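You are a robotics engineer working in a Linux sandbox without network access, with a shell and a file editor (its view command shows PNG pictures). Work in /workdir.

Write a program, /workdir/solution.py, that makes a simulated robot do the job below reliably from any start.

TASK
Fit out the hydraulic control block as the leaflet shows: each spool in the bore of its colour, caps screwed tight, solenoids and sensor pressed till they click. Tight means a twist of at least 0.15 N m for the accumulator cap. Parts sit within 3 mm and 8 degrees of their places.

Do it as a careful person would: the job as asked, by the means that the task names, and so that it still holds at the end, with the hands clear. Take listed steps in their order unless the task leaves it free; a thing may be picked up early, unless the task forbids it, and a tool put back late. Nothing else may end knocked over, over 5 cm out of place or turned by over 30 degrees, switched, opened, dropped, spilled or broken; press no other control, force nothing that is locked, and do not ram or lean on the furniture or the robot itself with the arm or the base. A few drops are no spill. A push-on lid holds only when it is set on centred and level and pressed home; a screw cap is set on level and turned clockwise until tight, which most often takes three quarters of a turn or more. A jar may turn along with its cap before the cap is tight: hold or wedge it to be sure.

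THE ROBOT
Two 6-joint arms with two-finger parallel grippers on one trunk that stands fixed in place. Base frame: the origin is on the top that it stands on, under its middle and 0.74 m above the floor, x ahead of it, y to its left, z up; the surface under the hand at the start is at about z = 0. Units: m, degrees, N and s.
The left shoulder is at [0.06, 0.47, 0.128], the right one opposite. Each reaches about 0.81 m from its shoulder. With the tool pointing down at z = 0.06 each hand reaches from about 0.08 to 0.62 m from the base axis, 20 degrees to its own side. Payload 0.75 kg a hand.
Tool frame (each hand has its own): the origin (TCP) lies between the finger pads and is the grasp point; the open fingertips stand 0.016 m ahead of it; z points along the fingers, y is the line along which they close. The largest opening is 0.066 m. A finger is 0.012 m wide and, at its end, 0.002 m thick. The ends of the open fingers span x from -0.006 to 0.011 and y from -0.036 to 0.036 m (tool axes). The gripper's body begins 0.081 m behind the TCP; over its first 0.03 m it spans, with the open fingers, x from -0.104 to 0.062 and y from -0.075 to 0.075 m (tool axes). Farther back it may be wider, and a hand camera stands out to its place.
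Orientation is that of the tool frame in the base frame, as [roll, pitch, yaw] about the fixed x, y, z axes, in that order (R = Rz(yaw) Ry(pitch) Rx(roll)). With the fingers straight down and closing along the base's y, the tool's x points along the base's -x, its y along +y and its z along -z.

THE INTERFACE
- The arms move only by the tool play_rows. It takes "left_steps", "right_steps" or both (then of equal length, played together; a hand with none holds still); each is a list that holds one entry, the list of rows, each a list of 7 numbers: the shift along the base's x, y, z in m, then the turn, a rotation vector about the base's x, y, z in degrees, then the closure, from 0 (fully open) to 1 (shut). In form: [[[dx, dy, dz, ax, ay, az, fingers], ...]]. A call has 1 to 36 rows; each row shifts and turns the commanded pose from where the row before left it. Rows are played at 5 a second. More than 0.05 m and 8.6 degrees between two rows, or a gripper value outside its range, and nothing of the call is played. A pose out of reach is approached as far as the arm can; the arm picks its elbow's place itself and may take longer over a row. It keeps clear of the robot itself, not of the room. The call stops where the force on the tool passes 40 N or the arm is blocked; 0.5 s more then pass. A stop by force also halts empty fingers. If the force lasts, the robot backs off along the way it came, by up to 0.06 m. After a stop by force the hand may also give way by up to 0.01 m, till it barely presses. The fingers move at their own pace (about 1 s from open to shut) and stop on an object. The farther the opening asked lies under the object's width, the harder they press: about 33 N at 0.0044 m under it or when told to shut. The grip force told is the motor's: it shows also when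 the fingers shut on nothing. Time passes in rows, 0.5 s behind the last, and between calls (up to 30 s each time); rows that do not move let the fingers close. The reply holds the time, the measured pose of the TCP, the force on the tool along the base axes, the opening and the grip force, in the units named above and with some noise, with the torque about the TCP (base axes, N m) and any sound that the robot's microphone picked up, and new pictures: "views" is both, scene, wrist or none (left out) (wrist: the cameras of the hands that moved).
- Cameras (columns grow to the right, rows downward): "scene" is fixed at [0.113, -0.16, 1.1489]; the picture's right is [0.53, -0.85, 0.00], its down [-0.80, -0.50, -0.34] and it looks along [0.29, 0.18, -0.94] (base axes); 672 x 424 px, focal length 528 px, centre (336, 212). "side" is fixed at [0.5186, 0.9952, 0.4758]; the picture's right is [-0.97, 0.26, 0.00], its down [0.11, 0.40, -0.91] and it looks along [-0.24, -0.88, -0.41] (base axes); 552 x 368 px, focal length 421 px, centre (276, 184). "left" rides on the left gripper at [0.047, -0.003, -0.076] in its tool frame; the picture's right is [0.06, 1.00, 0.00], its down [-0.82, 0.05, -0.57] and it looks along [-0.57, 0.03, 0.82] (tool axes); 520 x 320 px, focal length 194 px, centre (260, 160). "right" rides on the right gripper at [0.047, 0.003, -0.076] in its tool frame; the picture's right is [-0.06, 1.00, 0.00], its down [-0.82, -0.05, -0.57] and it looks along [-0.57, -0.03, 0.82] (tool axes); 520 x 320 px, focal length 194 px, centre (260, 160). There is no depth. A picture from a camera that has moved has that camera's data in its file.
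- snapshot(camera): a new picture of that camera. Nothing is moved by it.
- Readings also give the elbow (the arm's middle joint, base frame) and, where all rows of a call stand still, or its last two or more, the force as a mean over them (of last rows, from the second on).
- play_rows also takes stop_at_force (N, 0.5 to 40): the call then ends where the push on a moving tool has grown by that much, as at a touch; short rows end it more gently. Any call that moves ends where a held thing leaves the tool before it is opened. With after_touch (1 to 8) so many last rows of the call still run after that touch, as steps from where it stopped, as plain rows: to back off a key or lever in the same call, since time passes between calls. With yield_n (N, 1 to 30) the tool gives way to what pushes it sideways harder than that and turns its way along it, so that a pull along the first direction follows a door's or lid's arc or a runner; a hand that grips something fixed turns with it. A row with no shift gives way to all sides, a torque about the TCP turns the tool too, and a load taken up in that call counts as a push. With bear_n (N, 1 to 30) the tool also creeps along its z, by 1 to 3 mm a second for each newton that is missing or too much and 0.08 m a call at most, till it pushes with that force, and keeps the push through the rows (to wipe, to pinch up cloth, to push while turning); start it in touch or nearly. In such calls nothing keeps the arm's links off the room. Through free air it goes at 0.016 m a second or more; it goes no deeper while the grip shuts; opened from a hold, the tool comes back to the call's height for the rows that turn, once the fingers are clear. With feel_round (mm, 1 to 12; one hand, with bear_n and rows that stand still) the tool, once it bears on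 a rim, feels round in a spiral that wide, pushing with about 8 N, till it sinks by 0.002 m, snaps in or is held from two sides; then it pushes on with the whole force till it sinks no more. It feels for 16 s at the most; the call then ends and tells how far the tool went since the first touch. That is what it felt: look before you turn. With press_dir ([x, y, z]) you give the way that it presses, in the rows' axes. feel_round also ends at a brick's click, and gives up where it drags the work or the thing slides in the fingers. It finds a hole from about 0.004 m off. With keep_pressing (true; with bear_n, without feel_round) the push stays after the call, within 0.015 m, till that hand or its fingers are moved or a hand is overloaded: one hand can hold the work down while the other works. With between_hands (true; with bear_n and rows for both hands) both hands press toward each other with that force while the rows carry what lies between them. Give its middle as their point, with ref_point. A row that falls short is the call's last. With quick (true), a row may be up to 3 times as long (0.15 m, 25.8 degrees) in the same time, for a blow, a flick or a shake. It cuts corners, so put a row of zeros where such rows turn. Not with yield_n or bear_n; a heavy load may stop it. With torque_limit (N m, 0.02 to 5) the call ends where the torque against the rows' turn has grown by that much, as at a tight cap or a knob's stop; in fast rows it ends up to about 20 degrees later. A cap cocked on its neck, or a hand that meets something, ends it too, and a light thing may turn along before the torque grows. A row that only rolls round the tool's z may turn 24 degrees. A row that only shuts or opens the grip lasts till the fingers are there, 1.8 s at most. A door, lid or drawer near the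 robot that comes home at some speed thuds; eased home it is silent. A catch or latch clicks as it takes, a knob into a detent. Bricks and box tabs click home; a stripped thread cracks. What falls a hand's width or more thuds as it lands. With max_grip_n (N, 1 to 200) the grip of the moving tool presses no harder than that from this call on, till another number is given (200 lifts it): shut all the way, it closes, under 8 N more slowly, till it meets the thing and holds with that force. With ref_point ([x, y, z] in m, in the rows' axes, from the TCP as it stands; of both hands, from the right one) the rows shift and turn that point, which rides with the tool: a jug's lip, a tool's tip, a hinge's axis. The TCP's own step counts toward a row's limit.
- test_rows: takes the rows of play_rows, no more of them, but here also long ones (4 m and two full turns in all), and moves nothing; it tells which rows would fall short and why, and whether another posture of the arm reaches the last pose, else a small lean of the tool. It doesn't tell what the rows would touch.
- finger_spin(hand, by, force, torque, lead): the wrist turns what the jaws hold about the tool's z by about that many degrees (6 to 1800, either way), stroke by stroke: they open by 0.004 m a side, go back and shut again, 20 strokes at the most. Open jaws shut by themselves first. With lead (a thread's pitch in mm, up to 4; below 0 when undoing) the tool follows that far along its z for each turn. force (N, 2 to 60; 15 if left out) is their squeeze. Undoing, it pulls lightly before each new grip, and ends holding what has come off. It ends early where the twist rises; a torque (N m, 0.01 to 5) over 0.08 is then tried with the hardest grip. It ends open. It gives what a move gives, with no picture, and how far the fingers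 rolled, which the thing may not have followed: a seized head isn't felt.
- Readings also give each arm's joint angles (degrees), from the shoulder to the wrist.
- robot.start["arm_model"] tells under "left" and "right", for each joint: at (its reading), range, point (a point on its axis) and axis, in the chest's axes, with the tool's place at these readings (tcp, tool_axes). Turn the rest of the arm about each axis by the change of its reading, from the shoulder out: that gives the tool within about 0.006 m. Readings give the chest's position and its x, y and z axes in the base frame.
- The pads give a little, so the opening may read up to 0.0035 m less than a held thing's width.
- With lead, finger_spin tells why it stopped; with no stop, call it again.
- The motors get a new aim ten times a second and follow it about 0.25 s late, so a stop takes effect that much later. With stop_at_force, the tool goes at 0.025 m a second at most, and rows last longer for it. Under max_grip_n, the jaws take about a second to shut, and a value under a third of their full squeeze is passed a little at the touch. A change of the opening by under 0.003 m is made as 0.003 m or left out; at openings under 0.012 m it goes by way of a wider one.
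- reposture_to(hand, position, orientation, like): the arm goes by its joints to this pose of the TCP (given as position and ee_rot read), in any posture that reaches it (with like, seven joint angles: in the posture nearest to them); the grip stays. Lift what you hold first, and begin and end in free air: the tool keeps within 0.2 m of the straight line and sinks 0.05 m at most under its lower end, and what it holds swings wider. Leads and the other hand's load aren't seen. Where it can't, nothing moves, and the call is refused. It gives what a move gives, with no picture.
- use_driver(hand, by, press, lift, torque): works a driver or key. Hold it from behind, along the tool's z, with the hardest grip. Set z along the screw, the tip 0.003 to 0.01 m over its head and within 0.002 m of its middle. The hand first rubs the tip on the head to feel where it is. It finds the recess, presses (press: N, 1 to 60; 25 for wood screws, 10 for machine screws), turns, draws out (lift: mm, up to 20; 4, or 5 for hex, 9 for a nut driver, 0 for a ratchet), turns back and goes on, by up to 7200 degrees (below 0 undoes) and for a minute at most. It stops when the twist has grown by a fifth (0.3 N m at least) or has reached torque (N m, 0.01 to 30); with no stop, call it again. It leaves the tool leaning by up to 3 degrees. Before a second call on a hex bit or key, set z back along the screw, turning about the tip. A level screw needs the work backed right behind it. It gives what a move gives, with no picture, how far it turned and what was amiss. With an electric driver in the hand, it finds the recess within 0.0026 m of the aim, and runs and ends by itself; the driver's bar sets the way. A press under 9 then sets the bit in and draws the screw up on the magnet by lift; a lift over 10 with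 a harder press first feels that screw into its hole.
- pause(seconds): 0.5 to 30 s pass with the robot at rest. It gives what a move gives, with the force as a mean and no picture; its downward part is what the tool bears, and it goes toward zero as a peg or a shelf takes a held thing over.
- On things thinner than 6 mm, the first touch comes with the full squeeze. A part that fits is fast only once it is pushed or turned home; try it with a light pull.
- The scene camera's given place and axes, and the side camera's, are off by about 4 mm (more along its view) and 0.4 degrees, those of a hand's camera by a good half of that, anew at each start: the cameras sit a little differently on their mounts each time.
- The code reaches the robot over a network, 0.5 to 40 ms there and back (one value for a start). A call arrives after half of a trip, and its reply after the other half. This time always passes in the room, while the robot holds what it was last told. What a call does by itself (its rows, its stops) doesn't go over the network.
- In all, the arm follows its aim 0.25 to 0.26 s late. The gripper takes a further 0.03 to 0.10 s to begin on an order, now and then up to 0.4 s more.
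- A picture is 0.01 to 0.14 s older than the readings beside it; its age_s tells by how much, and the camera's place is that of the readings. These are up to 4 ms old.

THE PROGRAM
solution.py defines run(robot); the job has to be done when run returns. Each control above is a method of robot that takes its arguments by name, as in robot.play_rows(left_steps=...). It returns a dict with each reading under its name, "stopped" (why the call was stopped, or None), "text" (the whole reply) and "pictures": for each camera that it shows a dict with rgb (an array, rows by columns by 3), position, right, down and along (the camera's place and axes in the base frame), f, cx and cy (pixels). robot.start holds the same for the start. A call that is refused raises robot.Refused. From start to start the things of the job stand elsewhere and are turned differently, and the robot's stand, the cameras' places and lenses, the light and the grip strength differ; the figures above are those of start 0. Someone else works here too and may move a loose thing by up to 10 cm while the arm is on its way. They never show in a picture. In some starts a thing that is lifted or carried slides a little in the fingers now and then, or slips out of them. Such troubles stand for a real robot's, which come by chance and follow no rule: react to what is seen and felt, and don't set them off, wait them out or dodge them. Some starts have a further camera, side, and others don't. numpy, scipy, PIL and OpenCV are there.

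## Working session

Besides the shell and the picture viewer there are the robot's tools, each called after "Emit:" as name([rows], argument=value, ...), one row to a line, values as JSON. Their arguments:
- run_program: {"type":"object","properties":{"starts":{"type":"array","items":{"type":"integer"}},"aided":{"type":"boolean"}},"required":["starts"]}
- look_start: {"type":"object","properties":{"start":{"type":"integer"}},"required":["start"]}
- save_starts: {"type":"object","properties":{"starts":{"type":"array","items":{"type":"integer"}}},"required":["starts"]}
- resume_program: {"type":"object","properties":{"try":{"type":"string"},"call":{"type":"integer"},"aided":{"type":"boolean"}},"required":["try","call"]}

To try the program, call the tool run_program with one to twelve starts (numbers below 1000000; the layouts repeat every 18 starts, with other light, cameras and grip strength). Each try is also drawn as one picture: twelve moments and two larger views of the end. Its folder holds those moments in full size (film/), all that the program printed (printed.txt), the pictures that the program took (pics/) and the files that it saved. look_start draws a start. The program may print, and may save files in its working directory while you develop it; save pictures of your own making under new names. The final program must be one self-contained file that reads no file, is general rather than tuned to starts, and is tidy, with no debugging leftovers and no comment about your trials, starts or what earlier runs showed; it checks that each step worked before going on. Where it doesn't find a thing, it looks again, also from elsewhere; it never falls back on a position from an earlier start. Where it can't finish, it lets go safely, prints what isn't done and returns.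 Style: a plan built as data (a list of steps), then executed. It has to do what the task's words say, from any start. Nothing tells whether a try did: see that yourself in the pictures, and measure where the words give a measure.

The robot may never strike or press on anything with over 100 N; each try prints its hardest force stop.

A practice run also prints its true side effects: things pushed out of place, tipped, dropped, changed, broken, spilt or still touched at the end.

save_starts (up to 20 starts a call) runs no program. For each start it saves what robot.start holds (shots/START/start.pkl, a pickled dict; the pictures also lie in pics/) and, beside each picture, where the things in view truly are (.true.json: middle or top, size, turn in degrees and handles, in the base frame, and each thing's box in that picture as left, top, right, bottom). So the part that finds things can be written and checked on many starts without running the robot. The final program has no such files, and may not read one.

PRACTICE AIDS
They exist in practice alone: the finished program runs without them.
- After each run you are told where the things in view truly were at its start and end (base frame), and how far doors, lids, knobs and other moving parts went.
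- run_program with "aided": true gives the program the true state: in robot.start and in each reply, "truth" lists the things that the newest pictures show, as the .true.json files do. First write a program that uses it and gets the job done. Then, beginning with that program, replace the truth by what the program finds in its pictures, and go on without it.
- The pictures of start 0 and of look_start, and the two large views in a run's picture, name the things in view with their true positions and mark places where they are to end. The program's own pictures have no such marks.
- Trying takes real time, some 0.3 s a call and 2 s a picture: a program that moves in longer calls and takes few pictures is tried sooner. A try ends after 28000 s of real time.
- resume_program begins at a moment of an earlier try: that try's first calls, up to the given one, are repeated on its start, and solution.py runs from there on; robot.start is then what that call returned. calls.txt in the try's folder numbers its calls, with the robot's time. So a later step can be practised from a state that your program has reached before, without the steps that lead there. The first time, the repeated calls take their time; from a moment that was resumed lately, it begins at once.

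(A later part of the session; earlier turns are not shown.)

```bash
cd /workdir && cat src/d_arm.py src/e_parts.py
```

```text
# ---------------------------------------------------------------- the arms

OPENING = 66 * MM
ROW_SHIFT, ROW_TURN, MOST_ROWS = 0.045, 8 * DEG, 36
FOOT_ZONE = 0.2, 0.16  # radius and height round an arm's foot, where the robot may refuse a posture
LOWEST, HIGHEST = np.array([[-60, -60, 26, -110, 12, -165], [72, 66, 160, 110, 120, 165]]) * DEG  # easy joint angles
STIFFNESS = np.array([200, 190, 300, 100, 200, 6.4])  # of the joints, in N m per radian


class Trouble(Exception):
    """Something didn't go as it should."""


class NoWay(Trouble):
    """An arm has no free way to where it should go."""


class Missing(Trouble):
    """The fingers don't meet a part in the bore where it should be."""


def closure_for(gap):
    return float(np.clip(1 - gap / OPENING, 0, 1))


def ramp(start, end, step=0.3 * DEG):
    return list(np.linspace(start, end, int(np.abs(end - start).max() / step) + 2)[1:])


class Link:
    """The robot, its newest reply and the sounds that it has heard."""

    def __init__(self, robot):
        self.robot, self.reply, self.heard = robot, robot.start, ""

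    def call(self, control, **arguments):
        try:
            reply = getattr(self.robot, control)(**arguments)
        except self.robot.Refused as refusal:
            raise Trouble(f"{control} was refused: {refusal}") from None
        if "left_position" in reply:
            self.reply = reply
        self.heard += str(reply.get("heard", ""))
        return reply


class Arm:
    """One arm, moved by its true poses. Joint angles are always those that the motors read.

    `command` is the pose that the motors were last told, or None where a stop has left it unknown.
    `load` is the part that the hand has taken, in the tool frame."""

    def __init__(self, link, hand):
        self.link, self.hand = link, hand
        start = link.reply
        self.kinematics = Kinematics(start["arm_model"][hand], start["chest position"])
        self.calibration = Calibration(self.kinematics, self.reading, View.of(start["pictures"][hand]))
        self.command, self.closure, self.load = None, 0.0, None

    def read(self, name):
        return self.link.reply[f"{self.hand}_{name}"]

    @property
    def reading(self):
        return np.array(self.read("position")), Rotation.from_euler("xyz", self.read("ee_rot"), True).as_matrix()

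    @property
    def joints(self):
        return self.kinematics.inverse(*self.reading)

    @property
    def pose(self):
        return self.calibration.tool(self.joints)

    @property
    def gap(self):
        return self.read("finger_gap")

    @property
    def twist(self):
        return abs(self.read("ft_torque") @ self.reading[1][:, 2])

    def place(self, point, q=None):
        """Where a point of the tool frame is."""
        position, axes = self.calibration.tool(self.joints if q is None else q)
        return position + axes @ point

    def holds(self, held):
        return self.closure == 1 and -4 * MM < self.gap - held.span < 1.5 * MM

    def radius(self, point):
        return np.hypot(*(point - self.kinematics.shoulder)[:2])

    def solve(self, position, axes, nearest=FOOT_ZONE[0]):
        """Joint angles for a true pose that the arm takes with ease, or None."""
        q = self.calibration.joints(position, axes)
        if q is None or (q < LOWEST).any() or (q > HIGHEST).any():
            return None
        _, wrist, tool, _ = self.kinematics.chain(q)
        return q if self.radius(wrist) > 0.17 and (self.radius(tool) > nearest or tool[2] > FOOT_ZONE[1]) else None

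    def line(self, start, end, step):
        """Joint angles along the straight line between two true poses, or None."""
        turn = to_rotvec(end[1] @ start[1].T)
        count = int(max(np.linalg.norm(end[0] - start[0]) / step, np.linalg.norm(turn) / (150 * DEG * step))) + 1
        path = [self.calibration.joints(start[0] + (end[0] - start[0]) * t, from_rotvec(turn * t) @ start[1])
                for t in np.arange(1, count + 1) / count]
        return None if any(q is None for q in path) else path

    def rows(self, path, stretch=1):
        """Rows that take the command through the given joint angles. They are rounded as the robot would round them."""
        rows = []
        for position, axes in map(self.kinematics.forward, path):
            shift, turn = position - self.command[0], to_rotvec(axes @ self.command[1].T)
            count = int(max(np.linalg.norm(shift) / ROW_SHIFT, np.linalg.norm(turn) / ROW_TURN) / stretch) + 1
            shift, turn = np.round(shift / count, 4), np.round(turn / count / DEG, 2)
            rows += [[*shift.tolist(), *turn.tolist(), self.closure]] * count
            self.command = self.command[0] + count * shift, from_rotvec(count * turn * DEG) @ self.command[1]
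        return rows

    def play(self, rows, **options):
        """Plays rows and tells whether they ran to their end."""
        for first in range(0, len(rows), MOST_ROWS):
            reply = self.link.call("play_rows", **{f"{self.hand}_steps": [rows[first:first + MOST_ROWS]]}, **options)
            if reply["stopped"] or any("out of reach" in key for key in reply):
                self.command = None
                return False
        return True

    def still(self, count=1):
        return [[0.0] * 6 + [self.closure]] * count

    def lag(self, q, way):
        """How far the joints stay beyond their command after moving up (way 1) or down (-1), or at rest (0)."""
        _, wrist, position, _ = self.kinematics.chain(q)
        inner, outer = self.radius(wrist), self.radius(position)
        sag = [0, 2.6 * inner + 0.85 * outer - 0.3, 0.42,
               -0.5 * np.sin(q[3]) * np.sin(q[4]) * np.sin(q[1] + q[2]), 0.65 * (outer - inner), 0]
        friction = [0.17, 0.25 + 1.7 * inner, 0.47, 0.15, 0.3, 0.15]
        return (np.array(sag) - way * np.array(friction)) * DEG

    def leading(self, path):
        """Commands that run ahead of a path by the joints' lag, and one that then holds its end."""
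        commands, last, way = [], self.joints, np.zeros(6)
        for q in path:
            moves = np.abs(q - last) > 0.06 * DEG
            way, last = np.where(moves, np.sign(q - last), way), np.where(moves, q, last)
            commands.append(q - self.lag(q, way))
        return commands + [commands[-1], path[-1] - self.lag(path[-1], 0)]

    def follow(self, path):
        """Goes through joint angles, and slows down before the end so as not to swing past it."""
        if self.command is None:
            self.take_command()
        *_, before, end = self.joints, *path
        halvings = np.arange(1, np.log2(max(np.abs(end - before).max() / (0.07 * DEG), 1)) / 1.3)
        path = [*path[:-1], *(end + (before - end) * 0.4 ** k for k in halvings), end]
        if not self.play(self.rows(self.leading(path))):
            reason = self.link.reply["stopped"]
            raise Trouble(f"the {self.hand} arm was {reason}") if reason else NoWay(f"the {self.hand} arm fell short")

    def admits(self, path):
        """Asks the robot whether the hand may come from above and go through these joint angles."""
        if self.command is None:
            self.take_command()
        command, above = self.command, self.raised(path[0], 0.2)[-1]
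        rows = self.rows(self.leading([*np.linspace(self.joints, above, 6)[1:], *path]), 10)
        self.command = command
        return not any("fall short" in key for key in self.link.call("test_rows", **{f"{self.hand}_steps": [rows]}))

    def glide(self, start, end, step=6 * MM):
        """Follows the straight line between two true poses."""
        path = self.line(start, end, step)
        if path is None:
            raise Trouble(f"the {self.hand} arm can't reach that far")
        self.follow(path)

    def swung(self, q, point, height):
        """The posture in which the shoulder alone has brought a point of the tool frame to a height, and that point."""
        for _ in range(3):
            place = self.place(point, q)
            q = q + np.eye(6)[1] * (place[2] - height) / self.radius(place)
        return q, place

    def swing(self, point, height):
        """Moves the shoulder alone, which keeps the other joints just where their friction holds them."""
        self.follow(ramp(self.joints, self.swung(self.joints, point, height)[0]))

    def press(self, q, point, force):
        """Goes to a posture in which a point of the tool frame touches something, and pushes it straight down."""
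        levers = np.array([self.place(point, q + step) - self.place(point, q) for step in np.eye(6) * MM])[:, 2] / MM
        self.follow(ramp(self.joints, q) + ramp(q, q - force * levers / STIFFNESS))

    def rolled(self, q, angle):
        """The posture with the tool rolled to this angle, which grows clockwise as the wrist sees it."""
        return np.r_[q[:5], angle * self.kinematics.signs[5]]

    def centre(self, point, target):
        """Nudges the wrist till a swing of the shoulder would bring a point of the tool frame to the target."""
        for _ in range(4):
            q = self.joints
            place, *beside = (self.swung(q + step, point, target[2])[1][:2] for step in (0, *np.eye(6)[3:5] * DEG))
            if np.linalg.norm(place - target[:2]) < 0.5 * MM:
                break
            turns = np.linalg.solve((beside - place).T, target[:2] - place)
            self.follow([q + np.clip(turns, -2, 2) @ np.eye(6)[3:5] * DEG * 0.85])

    def back_off(self, shift):
        """Shifts the tool from wherever it is commanded to."""
        self.play([[*(shift / 4).tolist(), 0.0, 0.0, 0.0, self.closure]] * 4)
        self.command = None

    def take_command(self):
        """Holds the present pose by an absolute order, so that the command is known again."""
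        position, axes = self.kinematics.forward(self.joints - self.lag(self.joints, 0))
        position, angles = position.round(4), Rotation.from_matrix(axes).as_euler("xyz", True).round(1)
        self.link.call("reposture_to", hand=self.hand, position=position.tolist(), orientation=angles.tolist(),
                       like=list(self.read("joint angles")))
        self.command = position, Rotation.from_euler("xyz", angles, True).as_matrix()

    def room(self, q, shape, solids, enough=0.04):
        """The room left around the hand, shaped as given, and the forearm."""
        elbow, wrist, position, axes = self.calibration.chain(q)
        links = np.vstack([np.linspace(elbow, wrist, 8), np.linspace(wrist, position - 0.145 * axes[:, 2], 3)])
        return min(room_for(shape[0] @ axes.T + position, shape[1], solids, enough),
                   room_for(links, np.full(len(links), 40 * MM), solids, enough))

    def raised(self, q, height):
        """A way up from a posture until the TCP is that high: straight if it can be, or else by the shoulder alone."""
        position, axes = self.calibration.tool(q)
        if position[2] >= height:
            return [q]
        top = position + UP * (height - position[2]), axes
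        if self.solve(*top) is not None:
            return [q] + (self.line((position, axes), top, 0.025) or [])
        end = self.swung(q, np.zeros(3), height)[0]
        return [q] + ramp(q, end, 2.5 * DEG) * bool(self.radius(position) > FOOT_ZONE[0] and end[1] > LOWEST[1])

    def route(self, goal, shape, solids, clutter, margin):
        """The lowest free way from here to the goal that crosses over the clutter, or None."""
        start = self.joints
        ends = [min(margin, room - 0.3 * abs(room) - MM) for room in (self.room(q, shape, solids) for q in (start, goal))]
        for height in (0.09, 0.11, 0.13, 0.15, 0.17, 0.2, 0.24, 0.28, 0.33):
            up, down = self.raised(start, height), self.raised(goal, height)[::-1]
            count = int(np.max(np.abs(down[0] - up[-1]) / [4, 4, 5, 7, 7, 7]) / DEG) + 1
            across = np.linspace(up[-1], down[0], 2 * count + 1)
            legs = (across, solids + clutter, margin), (up[1:], solids, ends[0]), (down[:-1], solids, ends[1])
            if all(self.room(q, shape, near, margin) >= least for leg, near, least in legs for q in leg):
                return up[1:] + list(across[2::2]) + down[1:]
        return None

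    def grip(self, gap, **options):
        if closure_for(gap) != self.closure:
            self.closure = closure_for(gap)
            self.play(self.still(2), **options)

    def look(self):
        reply = self.link.call("snapshot", camera=self.hand)
        view = View.of(reply["pictures"][self.hand])
        view.hand, view.joints, view.gap = self.hand, self.joints, self.gap
        return self.calibration.prepare(view)

    def aim(self, point, azimuth, tilt, distance, row=70):
        """The tool pose that shows a point at the given row of the picture's middle column."""
        axes = tool_axes(azimuth, tilt)
        offset, camera = self.calibration.camera(np.zeros(3), axes)
        return point - distance * camera @ unit([0, (row - 160) / 194, 1]) - offset, axes

# ---------------------------------------------------------------- the parts

@dataclass(frozen=True)
class Kind:
    """A turned part. Its sections, from the foot that goes into the bore, are (length, radius, colour) in mm.

    `grip` is how far over the foot the fingertips take it and `entry` how deep they may put it in. One that stays in
    sight ends `seat` deep. `ends` is the colour in which its upper faces mirror the light, and one that `lies` is no good at standing."""
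    name: str
    grip: float
    entry: float
    sections: tuple
    seat: float = None
    ends: str = None
    lies: bool = False

    @cached_property
    def steps(self):
        """Where the sections begin and end, from the middle."""
        ends = np.cumsum([0] + [s[0] for s in self.sections]) * MM
        return ends - ends[-1] / 2

    @cached_property
    def radii(self):
        return np.array([s[1] for s in self.sections]) * MM

    @property
    def length(self):
        return 2 * self.steps[-1]

    @property
    def radius(self):
        return self.radii.max()

    @property
    def width(self):
        """The width between the fingertips."""
        return 2 * self.radii[np.searchsorted(self.steps, self.grip - self.length / 2) - 1]

    @property
    def colours(self):
        return [section[2] for section in self.sections] + [self.ends] * (self.ends is not None)

    @property
    def reversible(self):
        return self.sections == self.sections[::-1]

    @property
    def resting_axes(self):
        """The ways it can stand, and ways it can lie."""
        standing = [UP] + [-UP] * (not self.reversible)
        return standing, [heading(a) for a in np.arange(0, 180 * len(standing), 22.5) * DEG]


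KINDS = {kind.name: kind for kind in (
    Kind("accumulator spring", 13.5 * MM, 10 * MM, ((22, 10, "orange"),)),
    Kind("piston", 11 * MM, 9 * MM, ((6.5, 11.5, "steel"), (3, 11.5, "black"), (6.5, 11.5, "steel")), ends="white"),
    Kind("cap", 11.5 * MM, 2 * MM, ((6, 11, "steel"), (13.3, 15, "grey"), (0.7, 14.3, "grey")), seat=6.5 * MM, ends="pale"),
    Kind("valve spring", 12.5 * MM, 10 * MM, ((20, 7, "wire"),)),
    *(Kind(f"{colour} spool", 18 * MM, 11 * MM, ((34, 7.5, colour),)) for colour in COLOURS),
    Kind("solenoid", 25 * MM, 7 * MM, ((9.5, 7.5, "steel"), (29, 14, "gold"), (5, 13.5, "black"), (9.5, 6, "black")),
         seat=8 * MM, lies=True),
    Kind("strainer", 22 * MM, 11 * MM, ((23, 9.5, "mesh"), (13, 9.5, "white")), seat=22 * MM),
    Kind("sensor", 26 * MM, 13 * MM, ((14, 4.75, "gold"), (5, 9.5, "gold"), (15, 8.5, "teal"), (7, 6, "teal")),
         seat=14 * MM, lies=True))}


def frame_about(axis):
    """Some axes whose z is the given one; unless that is upright, their y is level."""
    y = unit(np.cross(UP, axis) if abs(axis[2]) < 0.99 else np.cross(axis, [1.0, 0, 0]))
    return np.stack([np.cross(y, axis), y, axis], 1)


@dataclass(eq=False)
class Part:
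    """A part at a place. Its axis points from its foot to its head."""
    kind: Kind
    centre: np.ndarray
    axis: np.ndarray

    @classmethod
    def resting(cls, kind, x, y, axis, ground=0.0):
        part = cls(kind, np.array([x, y, 0.0]), np.asarray(axis, float))
        part.centre[2] = ground + part.depth(part.axis[2])
        return part

    @classmethod
    def entered(cls, kind, mouth, depth):
        return cls(kind, mouth + UP * (kind.length / 2 - depth), UP)

    @property
    def endwise(self):
        """Whether a part that is given in the tool frame is held by its ends."""
        return abs(self.axis[1]) > 0.7

    @property
    def span(self):
        """The width between the fingertips of a part that is given in the tool frame."""
        return self.kind.length if self.endwise else self.kind.width

    def depth(self, rise):
        """How far the part reaches below its middle when its axis rises by this much."""
        rise = np.asarray(rise)[..., None]
        ends = np.maximum(-rise * self.kind.steps[:-1], -rise * self.kind.steps[1:])
        return (ends + self.kind.radii * np.sqrt(np.maximum(1 - rise ** 2, 0))).max(-1)

    def point(self, height):
        """The point of the axis at a height over the foot."""
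        return self.centre + (height - self.kind.length / 2) * self.axis

    def moved(self, position, axes):
        """The part in the base frame, if it is given in a frame with this pose."""
        return Part(self.kind, position + axes @ self.centre, axes @ self.axis)

    def seen_from(self, position, axes):
        return Part(self.kind, (self.centre - position) @ axes, self.axis @ axes)

    def solids(self):
        steps, axes = self.kind.steps, frame_about(self.axis)
        return [Solid(self.centre + self.axis * (a + b) / 2, axes, np.array([r, r, (b - a) / 2]), r)
                for a, b, r in zip(steps, steps[1:], self.kind.radii)]

    def meets(self, other):
        """Whether the other part's middle lies in this one, so that both can only be one and the same."""
        return min(solid.distance(other.centre) for solid in self.solids()) < 0.5 * other.kind.radius

    def rims(self):
        """Points round the ends of the sections."""
        ring = np.array([heading(a) for a in np.arange(0, 360, 45) * DEG])
        return np.vstack([(ring * s.half[0] + end * s.half * UP) @ s.axes.T + s.centre for s in self.solids() for end in (-1, 1)])

    def cast(self, origin, rays, swell=0.0):
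        """How many ray lengths away each ray meets the part (inf if it doesn't), on which section, and if on an end."""
        start = origin - self.centre
        z0, dz = start @ self.axis, rays @ self.axis + 1e-12
        a, b = (rays * rays).sum(-1) - dz * dz + 1e-12, rays @ start - z0 * dz
        steps, radii = self.kind.steps[:, None], self.kind.radii[:, None] + swell
        square = b * b - a * (start @ start - z0 * z0 - radii ** 2)
        root, low, high = np.sqrt(np.maximum(square, 0)), (steps[:-1] - swell - z0) / dz, (steps[1:] + swell - z0) / dz
        wall, end = (-b - root) / a, np.minimum(low, high)
        enter, leave = np.maximum(wall, end), np.minimum((-b + root) / a, np.maximum(low, high))
        enter = np.where((square > 0) & (enter < leave), enter, np.inf)
        section = enter.argmin(0)
        return enter.min(0), section, (end > wall)[section, np.arange(len(rays))]
```

```bash
cd /workdir && cat src/i_plan.py src/j_cell.py
```

```text
# ---------------------------------------------------------------- ways to hold a part

LEANS = np.r_[0, np.outer([10, 20, 30, 38, 45, 52, 60, 75, 90, 110, 130, 145], [1, -1]).ravel()] * DEG
RESTING_PRICE, RETRY_PRICE = 4, 3
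APPROACH = 30 * MM
# The room that the hand asks for, and the room with which it makes do where it may only brush past furniture.
ROOM, BRUSHING = 0.5 * MM, -2.5 * MM


@dataclass
class Stance:
    """A tool pose that has a part, which sits in the hand as `held`, at some place."""
    arm: Arm
    held: Part
    position: np.ndarray
    axes: np.ndarray
    gap: float
    cost: float

    @property
    def outward(self):
        """The way out of the zone round the arm's foot, or no way if the stance isn't in there."""
        inside = self.arm.radius(self.arm.kinematics.forward(self.arm.calibration.joints(self.position, self.axes))[0]) < FOOT_ZONE[0]
        return inside * unit((self.position - self.arm.kinematics.shoulder) * [1, 1, 0])

    def over(self, height):
        """The pose so far up the way out, which stays between the fingers."""
        way = UP + 0.6 * self.outward
        return self.position + height * unit(way - self.axes[:, 1] * (way @ self.axes[:, 1])), self.axes

    def posture(self, height):
        return self.arm.calibration.joints(*self.over(height))

    def admitted(self):
        tight = replace(self, position=self.position - 2 * MM * self.outward)
        return not self.outward.any() or self.arm.admits([tight.posture(APPROACH * share) for share in (1, 0.5, 0, 0.5, 1)])

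    def resembles(self, other):
        return np.linalg.norm(self.position - other.position) < 0.03 and np.linalg.norm(self.axes - other.axes) < 0.3


def cheapest(options):
    return min(filter(None, options), key=lambda option: option.cost, default=None)


def in_hand(kind, lean):
    """A part in the tool frame, taken so that the tool leans by this much when the part is upright.

    Fingers that come from its side reach beyond its axis, or they would squeeze it out."""
    axis = UP @ tool_axes(0, lean)
    beyond = min(4.5 * MM, 0.18 * kind.width) * axis[0] * np.cross([0, 1, 0], axis)
    return Part(kind, PAD + beyond + (kind.length / 2 - kind.grip) * axis, axis)


def free_length(held):
    """How far the foot of a held part stands out beyond the fingers."""
    return ((finger_points(held.kind.width, 1) - held.point(0)) @ held.axis).min()


def strain(q, axes):
    """The price of a posture: far out, near the wrist's dead point or twisted, the arm is soft and less exact."""
    _, _, elbow, twist, bend, roll = q / DEG
    return ((max(50 - elbow, 0) / 15) ** 2 + (max(35 - bend, 0) / 15) ** 2 + (max(bend - 105, 0) / 15) ** 2
            + (twist / 60) ** 2 + (roll / 200) ** 2 + (axes[2, 1] / 0.2) ** 2 + 1 + axes[2, 2])


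def best_stance(arm, held, part, solids, lift=0.0, least=ROOM):
    """The cheapest stance that has the part at its place with at least so much room, judged `lift` higher, or None."""
    options, frame, own = [], frame_about(part.axis), frame_about(held.axis)
    for turn in np.arange(0, 360, 10) * DEG:
        axes = frame @ rot_z(turn) @ own.T
        position = part.centre - axes @ held.centre
        if abs(axes[2, 1]) < 0.4 and axes[2, 2] < -0.45:
            q = arm.solve(position + UP * lift, axes, 0.11)
            if q is not None and arm.solve(position + UP * 0.04, axes, 0.11) is not None:
                options.append((strain(q, axes), q, position, axes))
    best = None
    for spare, price in ((13 * MM, 0), (8 * MM, 1.5)) if options else ():
        gap = held.span + spare
        shape = hand_shape(gap)
        for cost, q, position, axes in sorted(options, key=lambda option: option[0]):
            if best is not None and cost + price >= best.cost:
                break
            room = arm.room(q, shape, solids, 6 * MM)
            stance = Stance(arm, held, position, axes, gap, cost + price + 6 * (1 - room / (6 * MM)) ** 2)
            if room > least and (best is None or stance.cost < best.cost) and stance.admitted():
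                best = stance
    return best


def takes(arms, part, solids, leans=LEANS, least=ROOM):
    """The stances to take a part in: the best for each arm and lean that works."""
    ways = [part, replace(part, axis=-part.axis)] if part.kind.reversible else [part]
    options = (cheapest(best_stance(arm, in_hand(part.kind, lean), way, solids, least=least) for way in ways)
               for arm in arms for lean in leans)
    return list(filter(None, options))


def end_takes(arms, part, solids, least):
    """The stances that take a lying part by its ends, deeply or just by their upper halves, to get it out of a narrow place."""
    options = []
    for arm, side, (reach, price) in product(arms, (-1.0, 1.0), ((3.5 * MM, 2), (-1.5 * MM, 5))):
        take = best_stance(arm, Part(part.kind, PAD - reach * UP, np.array([0, side, 0])), part, solids, least=least)
        options += [replace(take, cost=take.cost + price)] if take else []
    return options


def entry_depth(held):
    """How deep a held part is put into its bore before the fingers let it go."""
    return min(free_length(held) - 1.5 * MM, held.kind.entry)


def entry_stance(arm, held, mouth, solids):
    """The best stance that has a held part entered into the bore with this mouth, or None.

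    The hand camera judges the place of the foot best when it looks along the part."""
    depth = entry_depth(held)
    if depth < min(3.5 * MM, held.kind.entry):
        return None
    stance = best_stance(arm, held, Part.entered(held.kind, mouth, depth), solids, 4 * MM)
    shallow = max(min(8.5 * MM, held.kind.entry) - depth, 0) / (1.5 * MM)
    sideways = np.cross(held.axis, unit(held.centre - arm.calibration.mount[0]))[1]
    far = max(arm.radius(mouth) - 0.48, 0) / 0.08
    return stance and replace(stance, cost=stance.cost + shallow ** 2 + 3 * sideways ** 2 + far ** 2)


@dataclass
class Move:
    """Take a part in this stance and enter it, or else rest it on the bench first for another grip."""
    part: Part
    take: Stance
    cost: float
    rest: Part = None


def resting_places(kind, arms, solids, near):
    """Places for a part on free patches of the bench, the roomiest and nearest first."""
    points = plane_grid(np.arange(0.06, 0.56, 0.02), np.arange(-0.5, 0.51, 0.02), 6 * MM).reshape(-1, 3)
    points = points[[min(arm.radius(point) for arm in arms) > FOOT_ZONE[0] + 0.04 for point in points]]
    room = np.min([solid.distance(points) for solid in solids], 0) - np.hypot(kind.radius, kind.length / 2 * kind.lies)
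    order = np.argsort(np.linalg.norm(points - near, axis=1) - 5 * np.minimum(room, 0.045))
    spots = []
    for point in points[order[room[order] > 0.012]]:
        if all(np.linalg.norm(point - spot) > 0.035 for spot in spots):
            spots.append(point)
    return spots


class Planner:
    """Finds how a part gets into one bore, if it can be by other stances than those tried before."""

    def __init__(self, arms, kind, mouth, solids, tried, least):
        self.arms, self.kind, self.mouth, self.solids, self.tried = arms, kind, mouth, solids, tried
        self.least, self.entries = least, {}

    def options(self, part):
        solids = self.solids(part)
        options = takes(self.arms, part, solids, least=self.least) + end_takes(self.arms, part, solids, self.least)
        return [replace(take, cost=take.cost + RETRY_PRICE * sum(map(take.resembles, self.tried))) for take in options]

    def entry_cost(self, take):
        key = take.arm.hand, take.held.axis.tobytes()
        if key not in self.entries:
            stance = entry_stance(take.arm, take.held, self.mouth, self.solids(None))
            self.entries[key] = np.inf if stance is None else stance.cost
        return self.entries[key]

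    def direct(self, part, options):
        return cheapest(Move(part, take, take.cost + self.entry_cost(take)) for take in options if self.entry_cost(take) < np.inf)

    def by_rest(self, part, options):
        solids, best = self.solids(part), None
        lying = self.kind.lies or part.axis[2] < -0.7 or all(take.held.endwise for take in options)
        leans = np.array([-45, -38, -52] if lying else [0, 10, 20]) * DEG
        axes = [heading(a) for a in np.arange(0, 360, 30) * DEG] if lying else [UP]
        options = sorted(options, key=lambda take: take.cost)
        for number, spot in enumerate(resting_places(self.kind, self.arms, solids, self.mouth * [0.8, 0.5, 0])[:60] if options else ()):
            for rest in (Part.resting(self.kind, *spot[:2], axis) for axis in axes):
                onward = self.direct(rest, takes(self.arms, rest, solids, leans))
                for take in options if onward else ():
                    cost = take.cost + onward.cost + RESTING_PRICE
                    if best is not None and cost >= best.cost:
                        break
                    put = best_stance(take.arm, take.held, rest, solids)
                    best = cheapest([best, put and Move(part, take, cost + put.cost, rest)])
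            if best is not None and best.cost < options[0].cost + RESTING_PRICE + 1 + 0.2 * number:
                break
        return best

    def plan(self, parts):
        """The cheapest move for any of these parts, or None."""
        options = {part: self.options(part) for part in parts}
        best = cheapest(self.direct(part, options[part]) for part in parts)
        for part in sorted((p for p in parts if options[p]), key=lambda p: cheapest(options[p]).cost):
            if best is None or (best.rest is None and best.cost > cheapest(options[part]).cost + RESTING_PRICE + 2):
                best = cheapest([best, self.by_rest(part, options[part])])
        return best

# ---------------------------------------------------------------- the work cell

# Ways to look at a point: the tool's tilt in degrees and the row of the picture that shows the point.
GLANCES = ((0, 70), (20, 70), (45, 70), (0, 130), (0, 190), (-20, 130))


def nearest_first(start, postures):
    left, tour = list(postures), [start]
    while left:
        tour.append(left.pop(int(np.argmin([np.abs(q - tour[-1]).max() for q in left]))))
    return tour[1:]


def block_tour(arm, block, solids, count, seed):
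    """Postures, as unlike as can be, from which the hand camera sees the block."""
    rng = np.random.default_rng(seed)
    shape, found = hand_shape(OPENING), []
    for _ in range(500):
        spot = on_block(block, [0.01, rng.uniform(-0.05, 0.05), BLOCK_TOP])
        azimuth, tilt, distance, row = rng.uniform([-np.pi, 0, 0.15, 60], [np.pi, 42 * DEG, 0.25, 100])
        q = arm.solve(*arm.aim(spot, azimuth, tilt, distance, row))
        if q is not None and arm.room(q, shape, solids) > 0.03:
            found.append(q)
    if len(found) <= count:
        return found
    scaled, chosen = found / np.std(found, 0), [0]
    while len(chosen) < count:
        chosen.append(np.linalg.norm(scaled[:, None] - scaled[chosen], axis=-1).min(1).argmax())
    return [found[i] for i in chosen]


def bench_tour(arm, solids, swing=0.0):
    """Postures from which the hand camera sees the arm's half of the bench."""
    shape, found = hand_shape(OPENING), []
    for radius, tilt in ((0.19, -12), (0.3, -3), (0.4, 5), (0.48, 20)):
        for waist in (-50, -20, 10, 40, 68):
            azimuth = (waist * DEG - swing) * arm.kinematics.signs[0]
            spot = arm.kinematics.shoulder * [1, 1, 0] + radius * heading(azimuth)
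            options = (arm.solve(spot + UP * z, tool_axes(azimuth, tilt * DEG)) for z in (0.19, 0.24, 0.3))
            q = next((q for q in options if q is not None and arm.room(q, shape, solids) > 0.025), None)
            if q is not None and abs(spot[1]) < 0.66:
                found.append(q)
    return found


def lookouts(arm, point, solids, clutter, count, distances):
    """Postures that show a point from close by and from unlike directions."""
    shape, options = hand_shape(OPENING), []
    for azimuth, (tilt, row), distance in product(np.arange(0, 360, 30) * DEG, GLANCES, distances):
        position, axes = arm.aim(point, azimuth, tilt * DEG, distance, row)
        q = arm.solve(position, axes)
        if q is not None:
            eye = arm.calibration.camera(position, axes)[0]
            options.append((q, eye, strain(q, axes) + distance / 0.03 + (-4 if ground_under(point) else 3) * unit(eye - point)[2]))
    if not options:
        return []
    postures, eyes, costs = map(np.array, zip(*options))
    sights = (eyes - point) / np.linalg.norm(eyes - point, axis=1, keepdims=True)
    costs += 20 * blocked(eyes, point + 0.03 * sights, solids)
    seen, chosen = [], []
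    while len(chosen) < count and np.isfinite(costs).any():
        alike = sum(12 * np.clip((sights @ sight - 0.6) / 0.4, 0, 1) ** 2 for sight in seen)
        best = np.argmin(costs + alike + np.abs(postures - ([arm.joints] + chosen)[-1]).max(1))
        costs[best] = np.inf
        if arm.room(postures[best], shape, solids + clutter) > 8 * MM:
            chosen.append(postures[best])
            seen.append(sights[best])
    return chosen


class Cell:
    """The robot and what it knows of the things around it."""

    def __init__(self, robot):
        self.link = Link(robot)
        self.arms = [Arm(self.link, hand) for hand in HANDS]
        self.tall = robot_solids([arm.kinematics.shoulder for arm in self.arms])
        self.block, self.trays, self.casts = None, [], {}
        self.loose, self.fitted, self.close_ups = {}, {}, []
        self.margin, self.clutter = 25 * MM, [CLUTTER]

    def mouth(self, bore):
        return on_block(self.block, BORES[bore])

    def fit(self, kind, bore):
        """Notes a part that has gone into its bore, if it stays in sight."""
        if kind.seat:
            self.fitted[bore] = Part.entered(kind, self.mouth(bore), kind.seat)

    def solids(self, without=None):
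        parts = (part for part in (*self.loose, *self.fitted.values()) if part is not without)
        return self.tall + self.trays + [solid for part in parts for solid in part.solids()]

    def move(self, arm, q):
        shape, solids = hand_shape(arm.gap, arm.load), self.solids()
        way = arm.route(q, shape, solids, self.clutter, self.margin) or arm.route(q, shape, solids, self.clutter, self.margin / 2)
        if way is None:
            raise NoWay(f"there is no free way for the {arm.hand} arm")
        arm.follow(way)

    def park(self, arm):
        q = arm.kinematics.inverse(arm.kinematics.shoulder * [1, 0.96, 0] + [0.27, 0, 0.2], tool_axes(0))
        if np.abs(q - arm.joints).max() > 5 * DEG:
            self.move(arm, q)

    def travel(self, arm, q):
        """Takes one arm to a posture, with the other one out of the way."""
        for other in self.arms:
            if other is not arm:
                self.park(other)
        self.move(arm, q)

    def tour(self, arm, postures):
        """Pictures from those of the postures that the arm can get to."""
        arm.grip(OPENING)
        views = []
        for q in nearest_first(arm.joints, postures):
            try:
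                self.travel(arm, q)
            except NoWay:
                continue
            views.append(arm.look())
        return views

    def labelled(self, view, ground):
        label_pixels(view, self.casts[view.hand])
        if ground:
            return hide_all_but_top(view, self.block, self.fitted.values())
        return hide_furniture(view, self.tall, self.trays, self.fitted.values())

    def nearest_arm(self, point):
        return min(self.arms, key=lambda arm: arm.radius(point))

    def spot_block(self):
        """The block's rough pose, as most of the cameras agree on it."""
        views = [View.of(picture) for picture in self.link.robot.start["pictures"].values()]
        for arm in self.arms:
            self.park(arm)
        views += [View.of(self.link.call("snapshot", camera=camera)["pictures"][camera])
                  for camera in self.link.robot.start["pictures"] if camera not in HANDS]
        for arm in (None, *self.arms):
            if arm is not None:
                postures = (arm.solve(np.array([x, 0.3 * arm.kinematics.shoulder[1], 0.27]), tool_axes(0)) for x in (0.2, 0.35))
                views += self.tour(arm, [q for q in postures if q is not None])
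            poses = np.array([pose for pose in map(find_block, views) if pose is not None]).reshape(-1, 3)
            agree = (np.abs(poses[:, None] - poses) < [0.035, 0.035, 0.25]).all(-1)
            if agree.sum(1).max(initial=0) >= 2:
                return np.median(poses[agree[agree.sum(1).argmax()]], 0)
        raise Trouble("the block wasn't found")

    def prepare(self):
        """Finds the block, calibrates the arms on it and maps the bench."""
        robot, views = self.tall, []
        self.block = self.spot_block()
        for seed in range(3):
            self.tall = robot + block_solids(self.block) + [leaflet_solid(self.block[0] + 0.14, self.block[1], 0, 0.8)]
            for arm in self.arms:
                views += self.tour(arm, block_tour(arm, self.block, self.solids() + [CLUTTER], 12, seed))
            self.block, fixes, misses = calibrate({arm.hand: arm.calibration for arm in self.arms}, self.block, views)
            P('cal', self.block, len(fixes), misses)  # dev
            if all(sum(fix.view.hand == hand and miss < 5 for fix, miss in zip(fixes, misses)) >= 7 for hand in HANDS):
                break
        else:
            raise Trouble("the arms couldn't be calibrated on the block")
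        for arm in self.arms[::-1]:
            views += self.tour(arm, bench_tour(arm, self.solids() + [CLUTTER]))
        self.casts = {hand: colour_cast([view for view in views if view.hand == hand]) for hand in HANDS}
        for view in views:
            label_pixels(view, self.casts[view.hand])
        self.trays = find_trays(views, self.block)
        self.tall = robot + block_solids(self.block) + (find_backdrop(views, self.block) or self.tall[-1:])
        self.margin = 12 * MM
        self.update(views, *self.bench)

    @property
    def bench(self):
        """The corners of the area where parts are looked for."""
        return np.array([-0.05, -0.68]), np.array([self.block[0] + 0.33, 0.68])

    @property
    def ledges(self):
        """The low things that a part may lean on."""
        return self.trays + block_solids(self.block)[-1:]

    def update(self, views, low, high, ground=0.0, kinds=tuple(KINDS.values())):
        """Takes the loose parts between two corners, on the bench or on the block, from these views. Returns those found."""
        views = [self.labelled(view, ground) for view in views]
        for part in list(self.loose):
            inside = ground_under(part.centre) == ground and ((part.centre[:2] > low) & (part.centre[:2] < high)).all()
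            if inside and part.kind in kinds and best_views(views, part.centre):
                del self.loose[part]
        for view, part in product(views, self.loose):
            hide_part(view, part)
        found = dict(find_parts(views, low - 0.01, high + 0.01, ground, self.ledges, kinds))
        P('   found', '; '.join('%s %s z%.2f s%.2f' % (p.kind.name, (p.centre * 1e3).round(), p.axis[2], s) for p, s in found.items()))  # dev
        if ground:
            fits = [settle(part, views) for part in list(found)[:3]]
            P('   on top', [((p.centre * 1e3).round(1), p.axis, round(f)) for p, f in fits], [(t['name'], t['centre'], t.get('tilt')) for t in last_truth() if t.get('centre', [0, 0, 0])[2] > 0.077 and 'tilt' in t])  # dev
            found = {part: 1.0 for part, fit in sorted(fits, key=lambda fit: -fit[1])[:1] if fit > 27}
        self.loose.update(found)
        return list(found)

    def inspect(self, arm, point, reach, count, kind):
        """Looks closely round a point of the bench for any parts, or of the block for one of a kind. Returns those found."""
        distances, ground = np.array([0.09, 0.12, 0.15]) + reach, ground_under(point)
        self.clutter = [CLUTTER, Solid.standing(*self.block, BLOCK_HALF, ground + CLUTTER_HEIGHT)]
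        self.close_ups = self.tour(arm, lookouts(arm, point, self.solids(), self.clutter, count + (ground > 0), distances))
        self.clutter = [CLUTTER]
        kinds = (kind,) if ground else tuple(KINDS.values())
        return self.update(self.close_ups, point[:2] - reach, point[:2] + reach, ground, kinds) if self.close_ups else []

    def survey(self, swing):
        views = [view for arm in self.arms for view in self.tour(arm, bench_tour(arm, self.solids() + [CLUTTER], swing))]
        self.update(views, *self.bench)
```

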